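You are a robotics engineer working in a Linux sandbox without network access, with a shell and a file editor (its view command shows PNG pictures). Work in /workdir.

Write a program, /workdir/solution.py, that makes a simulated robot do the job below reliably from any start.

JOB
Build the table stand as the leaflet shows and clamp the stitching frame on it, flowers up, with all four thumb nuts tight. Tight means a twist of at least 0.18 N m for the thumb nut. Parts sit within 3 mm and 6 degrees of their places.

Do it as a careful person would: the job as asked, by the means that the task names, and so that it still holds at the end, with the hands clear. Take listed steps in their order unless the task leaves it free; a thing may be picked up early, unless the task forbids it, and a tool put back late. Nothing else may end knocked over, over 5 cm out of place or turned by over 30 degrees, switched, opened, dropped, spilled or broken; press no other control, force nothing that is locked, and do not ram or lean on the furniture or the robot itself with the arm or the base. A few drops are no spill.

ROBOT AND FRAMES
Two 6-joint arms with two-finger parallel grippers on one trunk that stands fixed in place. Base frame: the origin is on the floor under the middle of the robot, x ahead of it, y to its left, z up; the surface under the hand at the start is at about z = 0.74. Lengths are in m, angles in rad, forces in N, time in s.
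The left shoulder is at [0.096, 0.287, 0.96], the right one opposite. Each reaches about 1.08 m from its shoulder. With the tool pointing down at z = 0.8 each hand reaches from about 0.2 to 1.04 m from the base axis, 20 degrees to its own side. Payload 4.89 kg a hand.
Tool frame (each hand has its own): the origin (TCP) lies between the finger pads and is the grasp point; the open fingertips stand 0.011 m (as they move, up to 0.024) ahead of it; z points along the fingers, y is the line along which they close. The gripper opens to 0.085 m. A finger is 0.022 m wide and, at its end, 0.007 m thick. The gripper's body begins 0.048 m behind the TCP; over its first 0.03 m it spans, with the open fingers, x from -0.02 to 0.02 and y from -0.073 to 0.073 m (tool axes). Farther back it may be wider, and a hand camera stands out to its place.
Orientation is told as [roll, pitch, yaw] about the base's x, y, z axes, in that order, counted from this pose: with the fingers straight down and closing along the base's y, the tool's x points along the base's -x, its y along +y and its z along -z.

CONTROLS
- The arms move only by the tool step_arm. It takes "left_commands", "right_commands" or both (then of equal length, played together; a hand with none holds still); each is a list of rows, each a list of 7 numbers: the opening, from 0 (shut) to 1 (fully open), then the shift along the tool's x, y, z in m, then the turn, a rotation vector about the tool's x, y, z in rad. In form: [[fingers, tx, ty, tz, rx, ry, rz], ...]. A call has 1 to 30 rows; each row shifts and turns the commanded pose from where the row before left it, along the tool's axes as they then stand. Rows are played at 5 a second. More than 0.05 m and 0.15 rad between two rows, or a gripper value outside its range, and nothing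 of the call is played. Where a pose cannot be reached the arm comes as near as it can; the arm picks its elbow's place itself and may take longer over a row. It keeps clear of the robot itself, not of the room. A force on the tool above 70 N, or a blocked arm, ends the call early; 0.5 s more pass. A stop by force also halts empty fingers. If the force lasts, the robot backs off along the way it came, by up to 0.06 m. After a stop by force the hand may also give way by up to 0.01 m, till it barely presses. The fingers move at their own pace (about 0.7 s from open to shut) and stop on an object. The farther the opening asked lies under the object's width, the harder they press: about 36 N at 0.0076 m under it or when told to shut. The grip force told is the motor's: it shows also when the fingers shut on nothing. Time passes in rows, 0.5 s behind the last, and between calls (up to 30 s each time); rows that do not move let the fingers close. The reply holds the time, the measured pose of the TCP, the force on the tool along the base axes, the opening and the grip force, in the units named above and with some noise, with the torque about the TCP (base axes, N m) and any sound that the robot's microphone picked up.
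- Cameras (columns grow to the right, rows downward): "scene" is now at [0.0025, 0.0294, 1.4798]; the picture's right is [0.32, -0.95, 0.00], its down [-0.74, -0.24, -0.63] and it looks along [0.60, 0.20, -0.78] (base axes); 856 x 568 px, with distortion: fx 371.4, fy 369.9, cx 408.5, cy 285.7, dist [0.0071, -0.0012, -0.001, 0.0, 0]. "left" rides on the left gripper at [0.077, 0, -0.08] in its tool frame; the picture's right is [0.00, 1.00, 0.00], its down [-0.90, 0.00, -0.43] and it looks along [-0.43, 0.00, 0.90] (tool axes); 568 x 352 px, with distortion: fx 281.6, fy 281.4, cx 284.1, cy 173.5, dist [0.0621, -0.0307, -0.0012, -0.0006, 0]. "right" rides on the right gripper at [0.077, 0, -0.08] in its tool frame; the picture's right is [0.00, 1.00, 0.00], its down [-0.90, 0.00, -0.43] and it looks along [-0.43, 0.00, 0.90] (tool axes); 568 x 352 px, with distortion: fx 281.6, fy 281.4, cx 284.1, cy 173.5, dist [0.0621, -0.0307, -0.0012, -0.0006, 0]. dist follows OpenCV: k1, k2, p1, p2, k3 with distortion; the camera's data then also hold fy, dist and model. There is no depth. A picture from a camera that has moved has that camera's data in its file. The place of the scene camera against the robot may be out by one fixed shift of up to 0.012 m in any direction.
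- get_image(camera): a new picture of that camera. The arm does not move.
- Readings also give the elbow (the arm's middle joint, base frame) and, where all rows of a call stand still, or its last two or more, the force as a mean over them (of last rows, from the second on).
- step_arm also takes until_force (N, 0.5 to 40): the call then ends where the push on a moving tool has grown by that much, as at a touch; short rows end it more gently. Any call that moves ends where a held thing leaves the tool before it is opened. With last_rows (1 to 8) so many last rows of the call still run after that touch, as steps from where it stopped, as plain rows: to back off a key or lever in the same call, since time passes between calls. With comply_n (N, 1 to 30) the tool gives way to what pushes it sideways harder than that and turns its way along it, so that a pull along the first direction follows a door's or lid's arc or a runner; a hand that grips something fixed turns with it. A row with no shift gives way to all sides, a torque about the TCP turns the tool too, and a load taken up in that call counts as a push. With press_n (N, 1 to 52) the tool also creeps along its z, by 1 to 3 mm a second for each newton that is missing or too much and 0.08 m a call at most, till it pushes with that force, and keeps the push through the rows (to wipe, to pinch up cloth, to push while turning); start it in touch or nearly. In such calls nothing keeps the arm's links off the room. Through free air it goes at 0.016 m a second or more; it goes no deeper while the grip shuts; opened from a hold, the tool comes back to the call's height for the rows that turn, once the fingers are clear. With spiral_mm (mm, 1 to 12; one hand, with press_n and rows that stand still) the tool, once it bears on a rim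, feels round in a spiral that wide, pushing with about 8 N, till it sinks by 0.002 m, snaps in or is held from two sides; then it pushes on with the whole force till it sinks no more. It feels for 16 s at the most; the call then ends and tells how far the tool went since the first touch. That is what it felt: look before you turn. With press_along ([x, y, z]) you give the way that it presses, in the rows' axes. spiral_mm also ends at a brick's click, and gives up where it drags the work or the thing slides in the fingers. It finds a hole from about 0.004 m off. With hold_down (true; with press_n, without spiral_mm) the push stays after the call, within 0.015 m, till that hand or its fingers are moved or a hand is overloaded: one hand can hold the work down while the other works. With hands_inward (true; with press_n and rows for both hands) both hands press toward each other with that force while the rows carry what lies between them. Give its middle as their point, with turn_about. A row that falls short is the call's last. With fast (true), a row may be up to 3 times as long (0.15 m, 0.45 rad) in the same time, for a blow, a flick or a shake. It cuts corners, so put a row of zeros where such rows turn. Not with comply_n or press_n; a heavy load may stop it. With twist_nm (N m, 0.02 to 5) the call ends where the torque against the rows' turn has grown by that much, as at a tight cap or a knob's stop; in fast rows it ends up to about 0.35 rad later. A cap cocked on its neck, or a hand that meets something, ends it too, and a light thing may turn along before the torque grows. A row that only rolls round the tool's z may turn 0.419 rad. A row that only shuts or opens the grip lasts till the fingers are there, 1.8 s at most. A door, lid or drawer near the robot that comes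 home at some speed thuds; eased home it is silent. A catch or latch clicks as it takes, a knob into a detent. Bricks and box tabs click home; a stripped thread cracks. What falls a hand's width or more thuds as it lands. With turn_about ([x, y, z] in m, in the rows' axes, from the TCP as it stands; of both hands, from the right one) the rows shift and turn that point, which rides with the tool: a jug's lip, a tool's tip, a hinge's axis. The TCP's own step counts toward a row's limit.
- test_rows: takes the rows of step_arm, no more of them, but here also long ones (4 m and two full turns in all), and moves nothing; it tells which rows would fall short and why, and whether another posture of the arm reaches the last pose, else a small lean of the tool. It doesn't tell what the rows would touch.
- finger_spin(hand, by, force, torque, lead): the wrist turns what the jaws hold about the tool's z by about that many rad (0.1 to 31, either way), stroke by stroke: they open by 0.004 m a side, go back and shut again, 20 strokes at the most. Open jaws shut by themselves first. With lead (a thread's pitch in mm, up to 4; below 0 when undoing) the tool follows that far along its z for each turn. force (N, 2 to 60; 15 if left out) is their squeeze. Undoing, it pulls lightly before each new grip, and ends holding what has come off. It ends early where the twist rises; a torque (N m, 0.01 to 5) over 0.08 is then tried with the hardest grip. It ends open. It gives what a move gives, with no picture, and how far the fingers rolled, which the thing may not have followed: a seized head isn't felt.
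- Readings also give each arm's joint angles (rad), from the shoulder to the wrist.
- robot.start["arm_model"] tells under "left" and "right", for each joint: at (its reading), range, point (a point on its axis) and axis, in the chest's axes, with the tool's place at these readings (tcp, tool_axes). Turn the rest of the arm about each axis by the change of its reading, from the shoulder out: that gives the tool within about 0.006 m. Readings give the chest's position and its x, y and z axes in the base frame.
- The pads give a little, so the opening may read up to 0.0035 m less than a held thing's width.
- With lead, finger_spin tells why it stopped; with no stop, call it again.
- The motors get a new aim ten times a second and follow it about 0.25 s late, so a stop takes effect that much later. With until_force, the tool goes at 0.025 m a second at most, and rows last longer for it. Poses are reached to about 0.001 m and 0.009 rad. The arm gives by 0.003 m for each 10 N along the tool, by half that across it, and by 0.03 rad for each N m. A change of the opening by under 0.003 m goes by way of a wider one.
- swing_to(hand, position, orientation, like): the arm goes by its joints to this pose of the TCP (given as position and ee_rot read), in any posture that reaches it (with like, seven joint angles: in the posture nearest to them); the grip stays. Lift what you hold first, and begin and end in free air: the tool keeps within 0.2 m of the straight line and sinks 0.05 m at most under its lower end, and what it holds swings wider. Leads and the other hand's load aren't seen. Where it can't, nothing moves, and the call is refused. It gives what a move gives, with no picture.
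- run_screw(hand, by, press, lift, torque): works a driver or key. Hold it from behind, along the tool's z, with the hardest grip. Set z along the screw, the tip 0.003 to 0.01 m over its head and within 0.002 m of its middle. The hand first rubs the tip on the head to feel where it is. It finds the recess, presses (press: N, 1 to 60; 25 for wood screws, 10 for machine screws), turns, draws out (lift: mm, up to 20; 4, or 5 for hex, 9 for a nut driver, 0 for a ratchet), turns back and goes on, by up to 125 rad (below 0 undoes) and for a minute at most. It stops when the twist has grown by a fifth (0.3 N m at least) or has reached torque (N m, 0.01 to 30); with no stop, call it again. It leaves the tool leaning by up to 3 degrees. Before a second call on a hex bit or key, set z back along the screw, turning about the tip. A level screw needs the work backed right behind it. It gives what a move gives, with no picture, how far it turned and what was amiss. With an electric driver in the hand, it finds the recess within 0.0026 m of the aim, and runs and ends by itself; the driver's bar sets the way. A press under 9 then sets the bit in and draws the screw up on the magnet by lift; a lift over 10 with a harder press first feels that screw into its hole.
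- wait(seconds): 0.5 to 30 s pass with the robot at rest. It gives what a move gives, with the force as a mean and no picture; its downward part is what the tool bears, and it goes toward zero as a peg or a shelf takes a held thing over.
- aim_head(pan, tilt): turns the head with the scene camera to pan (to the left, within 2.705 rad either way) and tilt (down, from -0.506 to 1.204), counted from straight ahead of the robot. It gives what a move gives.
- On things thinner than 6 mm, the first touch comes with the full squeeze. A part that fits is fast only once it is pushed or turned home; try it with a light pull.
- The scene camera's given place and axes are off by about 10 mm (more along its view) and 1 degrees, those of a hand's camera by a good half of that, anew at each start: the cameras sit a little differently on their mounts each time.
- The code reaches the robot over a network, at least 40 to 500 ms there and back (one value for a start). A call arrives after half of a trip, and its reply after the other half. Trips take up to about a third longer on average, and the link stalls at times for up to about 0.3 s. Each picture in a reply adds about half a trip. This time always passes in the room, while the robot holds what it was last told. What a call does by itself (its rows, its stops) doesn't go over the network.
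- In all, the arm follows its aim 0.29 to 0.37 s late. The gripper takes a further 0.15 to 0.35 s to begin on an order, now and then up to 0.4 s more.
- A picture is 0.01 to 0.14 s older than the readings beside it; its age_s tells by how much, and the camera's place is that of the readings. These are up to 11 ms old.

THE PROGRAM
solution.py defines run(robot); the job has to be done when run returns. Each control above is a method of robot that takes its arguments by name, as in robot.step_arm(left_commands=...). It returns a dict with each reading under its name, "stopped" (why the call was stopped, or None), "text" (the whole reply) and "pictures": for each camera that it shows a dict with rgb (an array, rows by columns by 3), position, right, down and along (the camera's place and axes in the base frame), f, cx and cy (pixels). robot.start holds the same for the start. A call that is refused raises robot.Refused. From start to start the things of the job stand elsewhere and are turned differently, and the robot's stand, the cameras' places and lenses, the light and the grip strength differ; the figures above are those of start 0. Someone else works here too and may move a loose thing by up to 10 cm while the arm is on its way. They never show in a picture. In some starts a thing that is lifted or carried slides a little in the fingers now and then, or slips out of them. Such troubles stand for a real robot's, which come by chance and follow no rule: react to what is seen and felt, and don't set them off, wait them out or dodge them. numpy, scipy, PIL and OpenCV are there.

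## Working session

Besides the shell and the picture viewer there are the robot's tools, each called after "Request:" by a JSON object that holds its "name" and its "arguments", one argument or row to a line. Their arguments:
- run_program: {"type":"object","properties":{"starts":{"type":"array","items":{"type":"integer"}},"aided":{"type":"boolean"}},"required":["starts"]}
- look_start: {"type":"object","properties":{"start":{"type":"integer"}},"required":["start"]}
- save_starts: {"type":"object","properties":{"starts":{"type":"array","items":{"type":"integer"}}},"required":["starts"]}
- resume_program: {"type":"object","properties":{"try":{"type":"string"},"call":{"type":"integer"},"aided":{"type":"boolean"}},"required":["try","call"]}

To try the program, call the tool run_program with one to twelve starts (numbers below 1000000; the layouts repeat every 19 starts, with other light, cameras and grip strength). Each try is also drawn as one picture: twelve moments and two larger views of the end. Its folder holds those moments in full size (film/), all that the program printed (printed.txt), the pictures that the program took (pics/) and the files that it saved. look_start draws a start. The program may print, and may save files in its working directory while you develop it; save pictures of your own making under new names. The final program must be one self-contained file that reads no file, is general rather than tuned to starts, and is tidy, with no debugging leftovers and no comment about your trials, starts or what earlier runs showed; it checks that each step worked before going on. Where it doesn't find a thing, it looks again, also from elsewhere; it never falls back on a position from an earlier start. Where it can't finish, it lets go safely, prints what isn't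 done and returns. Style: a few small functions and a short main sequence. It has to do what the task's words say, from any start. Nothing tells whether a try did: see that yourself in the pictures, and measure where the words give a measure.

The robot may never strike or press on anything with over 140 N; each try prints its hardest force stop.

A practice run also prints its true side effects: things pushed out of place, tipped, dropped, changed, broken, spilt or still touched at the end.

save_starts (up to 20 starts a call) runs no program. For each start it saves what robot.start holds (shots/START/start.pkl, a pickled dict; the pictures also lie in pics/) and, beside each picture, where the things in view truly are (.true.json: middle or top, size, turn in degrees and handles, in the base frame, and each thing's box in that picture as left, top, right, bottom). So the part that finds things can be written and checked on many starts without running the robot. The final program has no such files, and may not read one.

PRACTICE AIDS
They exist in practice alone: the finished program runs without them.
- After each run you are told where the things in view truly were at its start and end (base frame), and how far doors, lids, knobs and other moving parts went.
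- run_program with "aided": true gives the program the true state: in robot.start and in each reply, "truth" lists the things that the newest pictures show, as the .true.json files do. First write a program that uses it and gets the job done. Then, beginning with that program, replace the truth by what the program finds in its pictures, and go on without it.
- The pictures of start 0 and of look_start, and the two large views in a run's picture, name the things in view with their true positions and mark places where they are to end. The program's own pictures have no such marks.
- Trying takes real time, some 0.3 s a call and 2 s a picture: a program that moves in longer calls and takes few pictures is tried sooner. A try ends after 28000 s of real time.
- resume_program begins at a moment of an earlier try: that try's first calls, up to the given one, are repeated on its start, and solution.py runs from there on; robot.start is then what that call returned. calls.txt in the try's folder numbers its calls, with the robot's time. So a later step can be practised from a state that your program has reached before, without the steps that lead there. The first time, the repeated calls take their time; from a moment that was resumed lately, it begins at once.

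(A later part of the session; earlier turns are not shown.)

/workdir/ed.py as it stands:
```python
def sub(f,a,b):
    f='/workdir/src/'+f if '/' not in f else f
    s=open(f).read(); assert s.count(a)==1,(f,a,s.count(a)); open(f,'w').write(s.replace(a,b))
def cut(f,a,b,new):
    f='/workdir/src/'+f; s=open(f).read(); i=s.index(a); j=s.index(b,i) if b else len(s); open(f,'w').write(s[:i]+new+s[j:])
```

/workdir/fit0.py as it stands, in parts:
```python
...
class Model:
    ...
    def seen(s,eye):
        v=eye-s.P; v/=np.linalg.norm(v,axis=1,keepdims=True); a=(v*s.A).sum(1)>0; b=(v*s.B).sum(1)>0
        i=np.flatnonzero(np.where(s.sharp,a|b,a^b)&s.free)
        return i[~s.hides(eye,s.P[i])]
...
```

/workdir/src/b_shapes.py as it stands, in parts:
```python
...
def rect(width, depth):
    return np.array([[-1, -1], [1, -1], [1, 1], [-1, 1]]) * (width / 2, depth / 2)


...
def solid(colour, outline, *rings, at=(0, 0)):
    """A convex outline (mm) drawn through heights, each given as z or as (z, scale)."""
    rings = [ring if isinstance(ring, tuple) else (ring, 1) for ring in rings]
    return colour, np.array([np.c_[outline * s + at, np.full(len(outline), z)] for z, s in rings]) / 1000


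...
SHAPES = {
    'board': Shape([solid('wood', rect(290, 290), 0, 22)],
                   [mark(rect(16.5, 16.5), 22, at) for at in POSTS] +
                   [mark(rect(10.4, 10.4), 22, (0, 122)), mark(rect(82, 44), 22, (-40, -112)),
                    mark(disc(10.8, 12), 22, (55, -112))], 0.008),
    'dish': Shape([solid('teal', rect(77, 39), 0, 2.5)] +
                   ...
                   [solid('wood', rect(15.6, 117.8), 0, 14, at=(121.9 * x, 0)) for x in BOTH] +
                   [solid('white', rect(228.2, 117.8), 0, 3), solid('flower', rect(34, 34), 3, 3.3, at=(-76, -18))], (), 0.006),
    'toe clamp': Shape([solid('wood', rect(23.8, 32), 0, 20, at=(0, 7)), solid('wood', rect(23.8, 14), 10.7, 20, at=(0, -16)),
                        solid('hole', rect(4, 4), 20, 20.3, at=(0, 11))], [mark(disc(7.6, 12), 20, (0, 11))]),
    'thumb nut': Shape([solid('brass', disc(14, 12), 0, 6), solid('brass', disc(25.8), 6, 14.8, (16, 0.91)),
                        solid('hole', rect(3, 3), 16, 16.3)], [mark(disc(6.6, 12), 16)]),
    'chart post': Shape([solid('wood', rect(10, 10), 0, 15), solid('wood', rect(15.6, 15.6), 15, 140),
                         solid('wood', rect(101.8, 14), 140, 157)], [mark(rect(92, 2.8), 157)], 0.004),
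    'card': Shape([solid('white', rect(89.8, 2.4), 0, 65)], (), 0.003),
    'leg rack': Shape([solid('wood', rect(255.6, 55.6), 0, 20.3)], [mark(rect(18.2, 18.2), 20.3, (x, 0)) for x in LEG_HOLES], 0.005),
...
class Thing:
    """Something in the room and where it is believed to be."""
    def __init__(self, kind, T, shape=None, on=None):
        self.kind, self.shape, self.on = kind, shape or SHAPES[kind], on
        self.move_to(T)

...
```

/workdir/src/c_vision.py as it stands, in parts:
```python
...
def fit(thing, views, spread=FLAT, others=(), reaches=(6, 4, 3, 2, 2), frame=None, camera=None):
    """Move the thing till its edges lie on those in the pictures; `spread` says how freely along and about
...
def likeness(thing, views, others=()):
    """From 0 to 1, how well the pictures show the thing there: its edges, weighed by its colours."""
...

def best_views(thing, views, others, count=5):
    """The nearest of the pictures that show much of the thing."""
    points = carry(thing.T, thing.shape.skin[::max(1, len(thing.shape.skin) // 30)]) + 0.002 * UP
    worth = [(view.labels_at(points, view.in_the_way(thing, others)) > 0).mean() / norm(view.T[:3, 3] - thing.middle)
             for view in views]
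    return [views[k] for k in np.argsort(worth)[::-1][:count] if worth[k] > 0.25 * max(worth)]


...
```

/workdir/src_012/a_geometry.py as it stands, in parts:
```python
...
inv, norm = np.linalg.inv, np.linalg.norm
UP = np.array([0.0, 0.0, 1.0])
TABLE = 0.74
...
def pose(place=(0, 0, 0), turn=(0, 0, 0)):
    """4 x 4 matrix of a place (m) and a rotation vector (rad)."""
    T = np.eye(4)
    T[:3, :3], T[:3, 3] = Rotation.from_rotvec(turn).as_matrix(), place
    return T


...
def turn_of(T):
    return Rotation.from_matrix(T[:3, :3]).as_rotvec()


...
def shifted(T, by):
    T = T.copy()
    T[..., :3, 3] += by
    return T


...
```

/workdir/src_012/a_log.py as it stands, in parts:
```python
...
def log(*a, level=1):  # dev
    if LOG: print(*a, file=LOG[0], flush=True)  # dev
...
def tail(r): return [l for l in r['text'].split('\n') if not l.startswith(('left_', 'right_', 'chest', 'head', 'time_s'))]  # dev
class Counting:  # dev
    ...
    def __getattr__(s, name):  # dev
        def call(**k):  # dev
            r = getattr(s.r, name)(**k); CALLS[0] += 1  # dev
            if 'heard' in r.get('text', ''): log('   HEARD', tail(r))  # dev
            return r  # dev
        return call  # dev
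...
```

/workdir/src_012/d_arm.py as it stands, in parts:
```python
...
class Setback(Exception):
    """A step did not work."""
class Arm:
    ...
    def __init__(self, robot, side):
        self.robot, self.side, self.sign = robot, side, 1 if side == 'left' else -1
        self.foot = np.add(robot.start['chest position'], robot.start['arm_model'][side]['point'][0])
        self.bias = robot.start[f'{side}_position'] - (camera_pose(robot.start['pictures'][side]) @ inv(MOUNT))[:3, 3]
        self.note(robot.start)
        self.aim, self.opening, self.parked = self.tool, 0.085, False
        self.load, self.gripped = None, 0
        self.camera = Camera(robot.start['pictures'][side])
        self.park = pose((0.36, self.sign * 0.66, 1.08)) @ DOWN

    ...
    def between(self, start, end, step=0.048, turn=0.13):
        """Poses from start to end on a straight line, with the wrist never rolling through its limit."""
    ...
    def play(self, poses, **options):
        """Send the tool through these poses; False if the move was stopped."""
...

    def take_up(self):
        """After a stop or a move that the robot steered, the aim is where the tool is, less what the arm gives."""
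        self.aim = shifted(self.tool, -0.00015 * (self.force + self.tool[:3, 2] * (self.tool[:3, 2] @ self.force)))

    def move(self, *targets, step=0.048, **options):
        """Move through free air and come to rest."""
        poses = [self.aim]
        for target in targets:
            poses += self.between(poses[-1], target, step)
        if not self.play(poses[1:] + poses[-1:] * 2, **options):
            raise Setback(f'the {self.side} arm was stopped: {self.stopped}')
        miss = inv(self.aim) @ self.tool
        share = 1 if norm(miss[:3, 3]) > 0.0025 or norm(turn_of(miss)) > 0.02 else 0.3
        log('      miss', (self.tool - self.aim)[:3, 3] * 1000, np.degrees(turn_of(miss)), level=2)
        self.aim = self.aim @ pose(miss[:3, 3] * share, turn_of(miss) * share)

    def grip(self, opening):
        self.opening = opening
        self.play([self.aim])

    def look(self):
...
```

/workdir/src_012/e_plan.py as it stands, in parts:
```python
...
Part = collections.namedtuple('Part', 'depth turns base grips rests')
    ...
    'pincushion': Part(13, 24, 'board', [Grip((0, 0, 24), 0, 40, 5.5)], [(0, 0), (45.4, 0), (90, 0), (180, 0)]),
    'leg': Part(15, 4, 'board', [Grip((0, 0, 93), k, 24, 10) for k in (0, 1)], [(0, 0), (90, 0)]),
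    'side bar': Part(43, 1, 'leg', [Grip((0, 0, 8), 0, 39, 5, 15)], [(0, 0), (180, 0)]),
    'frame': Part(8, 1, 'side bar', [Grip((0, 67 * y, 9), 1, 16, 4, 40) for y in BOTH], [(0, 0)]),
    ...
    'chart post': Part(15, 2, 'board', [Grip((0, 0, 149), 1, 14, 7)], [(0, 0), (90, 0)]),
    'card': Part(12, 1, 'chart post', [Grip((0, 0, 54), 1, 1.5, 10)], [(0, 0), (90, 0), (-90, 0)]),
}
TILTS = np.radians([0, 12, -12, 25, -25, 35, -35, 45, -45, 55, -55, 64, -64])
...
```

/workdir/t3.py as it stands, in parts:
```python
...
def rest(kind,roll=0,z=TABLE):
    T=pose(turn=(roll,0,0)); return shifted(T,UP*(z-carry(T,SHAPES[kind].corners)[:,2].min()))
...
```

View /workdir/v/s.png

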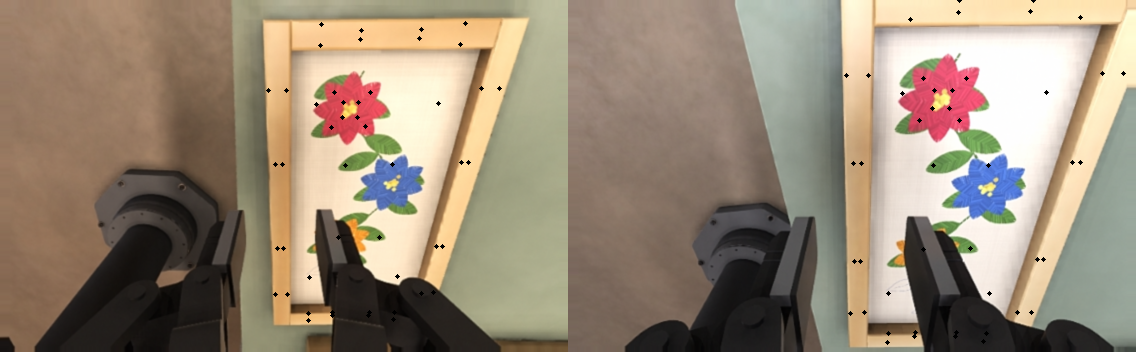

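```bash
cd /workdir && python - <<'E'
from ed import *
f='b_shapes.py'
sub(f,"rect(34, 34), 3, 3.3","rect(34, 34), 2, 3.5")
sub(f,"rect(4, 4), 20, 20.3","rect(4, 4), 19.4, 20.4")
sub(f,"rect(3, 3), 16, 16.3","rect(3, 3), 15.4, 16.4")
sub(f,"solid('white', rect(89.8, 2.4), 0, 65)","solid('any', rect(89.8, 2.4), 0, 65)")
sub(f,"""        self.kind, self.shape, self.on = kind, shape or SHAPES[kind], on
""","""        self.kind, self.shape, self.on, self.hints = kind, shape or SHAPES[kind], on, []
""")
f='c_vision.py'
sub(f,"def best_views(",'''def best_fit(thing, starts, views, spread, others=(), frame=None):
    """The likeness and the pose of the best of the fits from these starting poses."""
    fits = [fit(Thing(thing.kind, T, thing.shape), views, spread, others, (10, 6, 4, 3, 2, 2), frame) for T in starts]
    return max(((likeness(seen, views, others), seen.T) for seen in fits), key=lambda pair: pair[0])


def best_views(''')
f='d_arm.py'
sub(f,"self.aim, self.opening, self.parked = self.tool, 0.085, False","self.aim, self.doubt, self.opening, self.parked = self.tool, 0.25, 0.085, False")
cut(f,"    def take_up(","    def grip(",'''    def take_up(self):
        """After a stop or a move that the robot steered, the aim is where the tool is, less what the arm gives."""
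        self.aim = shifted(self.tool, -0.00015 * (self.force + self.tool[:3, 2] * (self.tool[:3, 2] @ self.force)))
        self.doubt = 0.25

    def move(self, *targets, step=0.048, **options):
        """Move through free air and come to rest. The longer the way, the more of the miss is taken into the aim."""
        poses = [self.aim]
        for target in targets:
            poses += self.between(poses[-1], target, step)
        self.doubt += 0.01 + (2 * norm(poses[-1][:3, 3] - poses[0][:3, 3])) ** 2
        if not self.play(poses[1:] + poses[-1:] * 2, **options):
            raise Setback(f'the {self.side} arm was stopped: {self.stopped}')
        miss, share = inv(self.aim) @ self.tool, self.doubt / (self.doubt + 0.3)
        log('      miss', (self.tool - self.aim)[:3, 3] * 1000, np.degrees(turn_of(self.tool @ inv(self.aim))), round(share, 2), level=2)
        if norm(miss[:3, 3]) > 0.004 or norm(turn_of(miss)) > 0.012:
            return self.take_up()
        self.aim, self.doubt = self.aim @ pose(miss[:3, 3] * share), self.doubt * (1 - share)

''')
f='a_log.py'
sub(f,"            if 'heard' in r.get('text', ''): log('   HEARD', tail(r))  # dev\n","            if name != 'get_image' and (odd := [l for l in tail(r) if l.strip() and not l.startswith(('stopped', 'fingers rolled', 'strokes'))]): log('   TEXT', name, odd)  # dev\n")
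f='e_plan.py'
sub(f,"'card': Part(12, 1,","'card': Part(12, 2,")
sub(f,"[(0, 0), (90, 0), (-90, 0)]),\n}","[(0, 0), (90, 0)]),\n}")
E
sed -n 1,30p t7.py >/dev/null; export OMP_NUM_THREADS=1 OPENBLAS_NUM_THREADS=1; (python t7.py 0 1 2 3 4 5 6 7 8 9 > v/a.txt 2>&1 & sed 's/t7.txt/t7b.txt/' t7.py > t7b.py; python t7b.py 10 11 12 13 14 15 16 17 18 > v/b.txt 2>&1; wait); cat v/a.txt v/b.txt; grep -h "search frame" v/t7.txt v/t7b.txt | cut -c1-80 | tr '\n' ' ' | sed 's/search frame//g; s/0.0, 0.0, //g; s/\.0//g'
```

```text
0 lost [] spots 37 t30
1 lost [] spots 35 t34
2 lost [] spots 41 t36
3 lost [] spots 30 t28
4 lost [] spots 38 t28
5 lost [] spots 35 t24
6 lost [] spots 33 t25
7 lost [] spots 42 t30
8 lost [] spots 46 t28
9 lost [] spots 39 t25
10 lost [] spots 32 t33
11 lost [] spots 35 t35
12 lost [] spots 32 t31
13 lost [] spots 32 t30
14 lost [] spots 38 t28 card off 3
15 lost [] spots 37 t25
16 lost [] spots 41 t25
17 lost [] spots 36 t30
18 lost ['thumb nut'] spots 52 t35
   2 [(0.82, [518, 570, 739, -87])]    2 [(0.81, [496, 475, 739, -89])]    2 [(0.83, [451, 578, 739, -89])]    2 [(0.85, [533, 621, 740, -96])]    2 [(0.85, [514, 519, 739, -90])]    2 [(0.83, [484, 533, 739, -94])]    2 [(0.83, [486, 538, 739, -85])]    2 [(0.83, [473, 579, 739, -87])]    2 [(0.81, [506, 440, 740, -89])]    2 [(0.84, [540, 517, 739, -100])]    2 [(0.81, [535, 532, 739, -100])]    2 [(0.82, [434, 522, 739, -82])]    2 [(0.79, [570, 594, 739, -91])]    2 [(0.82, [594, 516, 738, -90])]    2 [(0.81, [555, 593, 739, -95])]    2 [(0.8, [487, 418, 738, -80])]    2 [(0.8, [519, 545, 740, -91])]    2 [(0.82, [496, 536, 739, -98])]    2 [(0.82, [464, 483, 740, -95])] 
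```

```bash
cd /workdir && wc -l src/*.py && cat build.py
```

```text
   64 src/a_geometry.py
   38 src/a_log.py
  193 src/b_shapes.py
  288 src/c_vision.py
  145 src/d_arm.py
  110 src/e_plan.py
  174 src/f_bench.py
  249 src/g_job.py
 1261 total
import glob,sys,re
src=''.join(open(f).read() for f in sorted(glob.glob('/workdir/src/[a-z]_*.py')))
args=dict(a.split('=',1) for a in sys.argv[1:] if '=' in a)
if 'final' in sys.argv:
    src=''.join(l for l in src.splitlines(True) if not l.rstrip().endswith('# dev') and not l.lstrip().startswith('log('))
else:
    src=src.replace("[], [0, 0], None, None  # dev","[], [0, 0], %r, %r  # dev"%(args.get('stop'),args.get('resume')))
compile(src,'solution.py','exec'); open('/workdir/solution.py','w').write(src); print(len(src.splitlines()),'lines')
```

```bash
cd /workdir && cat src/a_geometry.py src/a_log.py src/b_shapes.py
```

```text
import collections
import functools
import itertools

import cv2
import numpy as np
from scipy.spatial.transform import Rotation

inv, norm = np.linalg.inv, np.linalg.norm
UP = np.array([0.0, 0.0, 1.0])
TABLE = 0.74


# ---------------------------------------------------------------- poses

def pose(place=(0, 0, 0), turn=(0, 0, 0)):
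    """4 x 4 matrix of a place (m) and a rotation vector (rad)."""
    T = np.eye(4)
    T[:3, :3], T[:3, 3] = Rotation.from_rotvec(turn).as_matrix(), place
    return T


def mm(x=0, y=0, z=0, yaw=0):
    """Pose from millimetres and degrees about z."""
    return pose(np.array([x, y, z]) / 1000, UP * np.radians(yaw))


def turn_of(T):
    return Rotation.from_matrix(T[:3, :3]).as_rotvec()


def carry(T, points):
    """Points carried by one pose or by a stack of poses."""
    return points @ np.swapaxes(T[..., :3, :3], -1, -2) + T[..., None, :3, 3]


def shifted(T, by):
    T = T.copy()
    T[..., :3, 3] += by
    return T


def unit(v):
    return v / (norm(v, axis=-1, keepdims=True) + 1e-12)


def wrap(angle):
    return (angle + np.pi) % (2 * np.pi) - np.pi


def cross(a, b):
    return a[..., [1, 2, 0]] * b[..., [2, 0, 1]] - a[..., [2, 0, 1]] * b[..., [1, 2, 0]]


def level(heading):
    return np.cos(np.subtract.outer(heading, (0, np.pi / 2, 0))) * (1, 1, 0)


def lean_of(T):
    """How far the z axis is from plumb."""
    return np.arccos(np.minimum(abs(T[..., 2, 2]), 1))


DOWN = pose(turn=(0, np.pi, 0))
import os, pickle, time  # dev
np.set_printoptions(precision=2, suppress=True, linewidth=200)  # dev
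LOG, CALLS, STOP_AT, RESUME = [], [0, 0], None, None  # dev
def log(*a, level=1):  # dev
    if LOG: print(*a, file=LOG[0], flush=True)  # dev
def pp(T, n=1): return np.r_[T[:3, 3] * 1000, np.degrees(Rotation.from_matrix(T[:3, :3]).as_euler('xyz'))].round(n).tolist()  # dev
def tail(r): return [l for l in r['text'].split('\n') if not l.startswith(('left_', 'right_', 'chest', 'head', 'time_s'))]  # dev
class Counting:  # dev
    def __init__(s, robot): s.r, s.start, s.Refused = robot, robot.start, robot.Refused  # dev
    def __getattr__(s, name):  # dev
        def call(**k):  # dev
            r = getattr(s.r, name)(**k); CALLS[0] += 1  # dev
            if name != 'get_image' and (odd := [l for l in tail(r) if l.strip() and not l.startswith(('stopped', 'fingers rolled', 'strokes'))]): log('   TEXT', name, odd)  # dev
            return r  # dev
        return call  # dev
def dev_start(robot):  # dev
    LOG.append(open('log.txt', 'w')); os.makedirs('st', exist_ok=True); CALLS.append(time.time())  # dev
    if RESUME: robot.start = {**pickle.load(open(os.path.dirname(RESUME) + '/start.pkl', 'rb')), 'now': robot.start}  # dev
    pickle.dump({k: v for k, v in robot.start.items() if k != 'now'}, open('st/start.pkl', 'wb'))  # dev
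    return Counting(robot)  # dev
def dev_save(b, tag):  # dev
    log('==== call', CALLS[0], 'cpu', round(time.process_time()), 'real', round(time.time() - CALLS[2]))  # dev
    pickle.dump(TRACE, open('st/trace.pkl', 'wb'))  # dev
    pickle.dump(([(t.T, t.on and b.all.index(t.on), t in b.lost) for t in b.all], b.spots, [(a.aim, a.opening, a.parked, a.camera.fix, a.camera.tints) for a in b.arms], CALLS[0]), open('st/%04d.pkl' % CALLS[0], 'wb'))  # dev
def dev_restore(b, path=None):  # dev
    if not (path or RESUME): return False  # dev
    things, b.spots, arms, CALLS[0] = pickle.load(open(path or RESUME, 'rb')); b.lost = []  # dev
    for t, (T, on, lost) in zip(b.all, things): t.move_to(T); t.on = None if on is None else b.all[on]; b.lost += [t] * lost  # dev
    for a, s in zip(b.arms, arms):  # dev
        a.aim, a.opening, a.parked, a.camera.fix, a.camera.tints = s  # dev
        if 'left_position' in a.robot.start.get('now', {}): a.note(a.robot.start['now'])  # dev
    return True  # dev
TRACE = []  # dev
def dev_trace(a, poses, options): TRACE.append((a.side, a.time, np.array(poses), options, a.tool, a.force, a.stopped))  # dev
FITS = []  # dev
def dev_fit(a, b, c, others): FITS.append((CALLS[1], a.kind, a.T, b.T, c.T, [(o.kind, o.T) for o in others])); LOG and pickle.dump(FITS, open('st/fits.pkl', 'wb'))  # dev
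def dev_view(view, side):  # dev
    if LOG: CALLS[1] += 1; log('      pic', CALLS[1], 'call', CALLS[0]); pickle.dump(({**view.picture, 'side': side}, view.width), open('st/p%03d.pkl' % CALLS[1], 'wb'))  # dev


# ---------------------------------------------------------------- shapes

def rect(width, depth):
    return np.array([[-1, -1], [1, -1], [1, 1], [-1, 1]]) * (width / 2, depth / 2)


def disc(diameter, sides=20):
    a = np.arange(sides) * 2 * np.pi / sides
    return np.c_[np.cos(a), np.sin(a)] * diameter / 2


def solid(colour, outline, *rings, at=(0, 0)):
    """A convex outline (mm) drawn through heights, each given as z or as (z, scale)."""
    rings = [ring if isinstance(ring, tuple) else (ring, 1) for ring in rings]
    return colour, np.array([np.c_[outline * s + at, np.full(len(outline), z)] for z, s in rings]) / 1000


def mark(outline, z, at=(0, 0)):
    """The rim of a hole in a top face."""
    return solid(None, outline, z, at=at)[1][0]


class Shape:
    """Convex solids and marks, with points along their edges and inside them."""

    def __init__(self, solids, marks=(), step=0.002):
        self.solids, self.marks = solids, marks
        self.colours = np.array([colour for colour, _ in solids])
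        planes, edges, inner = [], [], []
        for k, (colour, V) in enumerate(solids):
            W = np.roll(V, -1, 1)
            side = unit(np.cross((W - V)[:-1], V[1:] - V[:-1]))
            cap = np.tile(unit(np.cross(V[0, 1] - V[0, 0], V[0, 2] - V[0, 1])), (1, V.shape[1], 1))
            faces = np.concatenate([-cap, side, cap])
            flat = np.concatenate([faces, -(faces * np.concatenate([V[:1], V])).sum(2, keepdims=True)], 2)
            planes.append(np.r_[flat[0, :1], flat[1:-1].reshape(-1, 4), flat[-1, :1]])
            for edge in ((V, W, faces[:-1], faces[1:]), (V[:-1], V[1:], np.roll(side, 1, 1), side)):
                edge = np.concatenate(edge, 2).reshape(-1, 12)
                edges += [np.c_[edge, np.full(len(edge), k)]] * (colour not in ('flower', 'hole', 'table'))
            ring = V[len(V) // 2:][0, ::max(1, V.shape[1] // 4)]
            inner.append(np.concatenate([ring + (V.mean((0, 1)) - ring) * s for s in (0.3, 0.7)]))
        edges += [np.c_[V, np.roll(V, -1, 0), np.tile([*UP, *UP, -1], (len(V), 1))] for V in marks]
        self.planes, self.first = np.concatenate(planes), np.cumsum([0] + [len(p) for p in planes[:-1]])
        self.inner = np.concatenate(inner)
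        self.corners = np.concatenate([V.reshape(-1, 3) for _, V in solids])
        self.middle = (self.corners.min(0) + self.corners.max(0)) / 2
        self.radius = norm(self.corners - self.middle, axis=1).max()
        self.sample(np.concatenate(edges), step)

    def sample(self, edges, step):
        lengths = norm(edges[:, 3:6] - edges[:, :3], axis=1)
        counts = np.maximum(1, np.round(lengths / np.where(edges[:, 12] < 0, min(step, 0.003), step))).astype(int)
        share = np.concatenate([(np.arange(n) + 0.5) / n for n in counts])[:, None]
        edges = np.repeat(edges, counts, 0)
        points = edges[:, :3] * (1 - share) + edges[:, 3:6] * share
        own = edges[:, 12:] == np.arange(len(self.solids))
        bare = (np.where(own, 1, self.gaps(points)).min(1) > 3e-4) | (edges[:, 12] < 0)
        self.points, edges = points[bare], edges[bare]
        self.tangents, self.faces = unit(edges[:, 3:6] - edges[:, :3]), edges[:, 6:12].reshape(-1, 2, 3)
        self.sharp = (self.faces.prod(1).sum(1) < 0.6) | (edges[:, 12] < 0)
        self.skin = np.r_[self.corners, self.points[::max(1, round(0.006 / step))]]

    def gaps(self, points):
        """How far each point lies outside each solid, at least."""
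        return np.maximum.reduceat(points @ self.planes[:, :3].T + self.planes[:, 3], self.first, 1)

    def entries(self, eye, points):
        """The share of the way from the eye to each point at which each solid is met, else inf."""
        slope = (points - eye) @ self.planes[:, :3].T
        share = -(self.planes[:, :3] @ eye + self.planes[:, 3] + 1e-4) / np.where(slope == 0, 1e-12, slope)
        enter = np.maximum.reduceat(np.where(slope < 0, share, 0), self.first, 1)
        leave = np.minimum.reduceat(np.where(slope < 0, 1, np.minimum(share, 1)), self.first, 1)
        return np.where(enter < leave, enter, np.inf)

    def edges_from(self, eye):
        """Indices of the edge points that show as lines from there."""
        facing = np.einsum('nk,nfk->nf', eye - self.points, self.faces) > 0
        i = np.flatnonzero(np.where(self.sharp, facing.any(1), facing.sum(1) == 1))
        return i[self.entries(eye, self.points[i]).min(1) > 1]

    def colours_from(self, eye):
        """The colour that covers each inner point from there."""
        return self.colours[self.entries(eye, self.inner).argmin(1)]


def joined(members, step=0.006):
    """One shape from (shape, pose) pairs."""
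    return Shape([(colour, carry(T, V)) for shape, T in members for colour, V in shape.solids],
                 [carry(T, V) for shape, T in members for V in shape.marks], step)


BOTH = (-1, 1)
POSTS = [(115 * x, 97 * y) for y in BOTH for x in BOTH]
LEG_HOLES = (-99.75, -33.25, 33.25, 99.75)
ROUND = ('pincushion', 'thumb nut')
LEAFLET_STEP = solid('table', rect(419, 12), 0, 0.3, at=(0, -141))
SHAPES = {
    'board': Shape([solid('wood', rect(290, 290), 0, 22)],
                   [mark(rect(16.5, 16.5), 22, at) for at in POSTS] +
                   [mark(rect(10.4, 10.4), 22, (0, 122)), mark(rect(82, 44), 22, (-40, -112)),
                    mark(disc(10.8, 12), 22, (55, -112))], 0.008),
    'dish': Shape([solid('teal', rect(77, 39), 0, 2.5)] +
                  [solid('teal', rect(77, 2.4), 1.5, 23.8, at=(0, 19.6 * y)) for y in BOTH] +
                  [solid('teal', rect(2.4, 39), 1.5, 23.8, at=(38.4 * x, 0)) for x in BOTH], (), 0.003),
    'pincushion': Shape([solid('wood', disc(9.6, 10), 0, 15), solid('wood', disc(40), 15, 29),
                         solid('red', disc(39.8), 29, 32, (36.3, 0.91), (41.3, 0.72), (43.2, 0.45), (44.3, 0.15))], (), 0.003),
    'leg': Shape([solid('wood', rect(16, 16), 0, 15), solid('wood', rect(23.5, 23.5), 15, 104.6),
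                  solid('any', disc(5.9, 12), 104.6, 147)], (), 0.003),
    'side bar': Shape([solid('wood', rect(38.8, 38), 0, 16, at=(0, 95.1 * y)) for y in BOTH] +
                      [solid('wood', rect(31.2, 152.2), 0, 12, at=(-3.8, 0)), solid('wood', rect(7.6, 151.8), 0, 19.4, at=(15.6, 0))],
                      [mark(disc(7.7, 12), 16, (-4.5, 97 * y)) for y in BOTH], 0.004),
    'frame': Shape([solid('wood', rect(259.4, 16), 0, 14, at=(0, 66.9 * y)) for y in BOTH] +
                   [solid('wood', rect(15.6, 117.8), 0, 14, at=(121.9 * x, 0)) for x in BOTH] +
                   [solid('white', rect(228.2, 117.8), 0, 3), solid('flower', rect(34, 34), 2, 3.5, at=(-76, -18))], (), 0.006),
    'toe clamp': Shape([solid('wood', rect(23.8, 32), 0, 20, at=(0, 7)), solid('wood', rect(23.8, 14), 10.7, 20, at=(0, -16)),
                        solid('hole', rect(4, 4), 19.4, 20.4, at=(0, 11))], [mark(disc(7.6, 12), 20, (0, 11))]),
    'thumb nut': Shape([solid('brass', disc(14, 12), 0, 6), solid('brass', disc(25.8), 6, 14.8, (16, 0.91)),
                        solid('hole', rect(3, 3), 15.4, 16.4)], [mark(disc(6.6, 12), 16)]),
    'chart post': Shape([solid('wood', rect(10, 10), 0, 15), solid('wood', rect(15.6, 15.6), 15, 140),
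                         solid('wood', rect(101.8, 14), 140, 157)], [mark(rect(92, 2.8), 157)], 0.004),
    'card': Shape([solid('any', rect(89.8, 2.4), 0, 65)], (), 0.003),
    'leg rack': Shape([solid('wood', rect(255.6, 55.6), 0, 20.3)], [mark(rect(18.2, 18.2), 20.3, (x, 0)) for x in LEG_HOLES], 0.005),
    'post rack': Shape([solid('wood', rect(256, 51.8), 0, 20)], [mark(rect(12, 12), 20, (-65.25, 0))], 0.005),
    'holder': Shape([solid('wood', rect(56, 44), 0, 20)], [mark(disc(11.7, 12), 20)], 0.003),
    'leaflet': Shape([solid('white', rect(419, 186) - (0, 40), 0, (266, (1, 0.01))), LEAFLET_STEP], (), 0.008),
}
LEAFLET_FOOT = Shape([solid('white', rect(419, 24), 0, 1, at=(0, -121)), LEAFLET_STEP], (), 0.008)
RACKS = [[('leg rack', mm())] + [('leg', mm(x, 0, 5)) for x in LEG_HOLES],
         [('post rack', mm()), ('chart post', mm(-65.25, 0, 5)), ('card', mm(69.75, 0, 8))]]


def fingertip(width):
    """How far the fingertips stand ahead of the TCP, in metres."""
    return np.sqrt(0.0575 ** 2 - (width / 2 - 0.0055) ** 2) - 0.033


@functools.lru_cache(None)
def gripper(width_mm):
    """The fingers, the body and the camera, in the tool frame."""
    tip, half = 1000 * fingertip(width_mm / 1000), width_mm / 2
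    slices = [(-160, 76, 30, 38), (-92, 76, 0, 42), (-88, 40, 0, 72), (-68, 40, 0, 72),
              (tip - 51, 30, half, half + 32), (tip - 38, 24, half, half + 18), (tip - 20, 22, half, half + 12),
              (tip, 22, half, half + 8)]
    solids = [solid('any', disc(80, 10), -160, -85), solid('any', rect(40, 70), -88, -48),
              solid('any', rect(36, 32), -108, -78, at=(84, 0)), solid('any', rect(40, 14), -130, -98, at=(55, 0))]
    for y in BOTH:
        rings = [np.c_[rect(wide, outer - inner) + (0, y * (outer + inner) / 2), np.full(4, z)] / 1000
                 for z, wide, inner, outer in slices[1:]]
        solids += [('any', np.array(pair)) for pair in zip(rings, rings[1:])]
    return Shape(solids, (), 0.012)


class Thing:
    """Something in the room and where it is believed to be."""

    def __init__(self, kind, T, shape=None, on=None):
        self.kind, self.shape, self.on, self.hints = kind, shape or SHAPES[kind], on, []
        self.move_to(T)

    def move_to(self, T):
        self.T, self.middle = T, T[:3, :3] @ self.shape.middle + T[:3, 3]
        self.skin = carry(T, self.shape.skin)
        self.low, self.high = self.skin.min(0), self.skin.max(0)

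    def own(self, points):
        """Points in the thing's own frame."""
        return (points - self.T[:3, 3]) @ self.T[:3, :3]

    def gaps(self, points):
        return self.shape.gaps(self.own(points)).min(1)

    def hides(self, eye, points):
        rays = unit(points - eye)
        near = norm(np.cross(rays, self.middle - eye), axis=1) < self.shape.radius
        if near.any():
            near[near] = self.shape.entries(self.own(eye), self.own(points[near] - 0.002 * rays[near])).min(1) <= 1
        return near

    def overlaps(self, other):
        return self.is_near(other, 0) and (other.gaps(carry(self.T, self.shape.inner)) < 0.0015).mean() > 0.15

    def gap_to(self, other, enough=0.03):
        """About how far the two lie apart, up to `enough`; below zero where they overlap."""
        return other.gap_from(self.skin, self.gap_from(other.skin, enough)) if self.is_near(other, enough) else enough

    def is_near(self, other, gap):
        return max(*(self.low - other.high), *(other.low - self.high)) < gap

    def gap_from(self, points, enough):
        points = points[((points > self.low - enough) & (points < self.high + enough)).all(1)]
        return min(self.gaps(points).min(), enough) if len(points) else enough
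```

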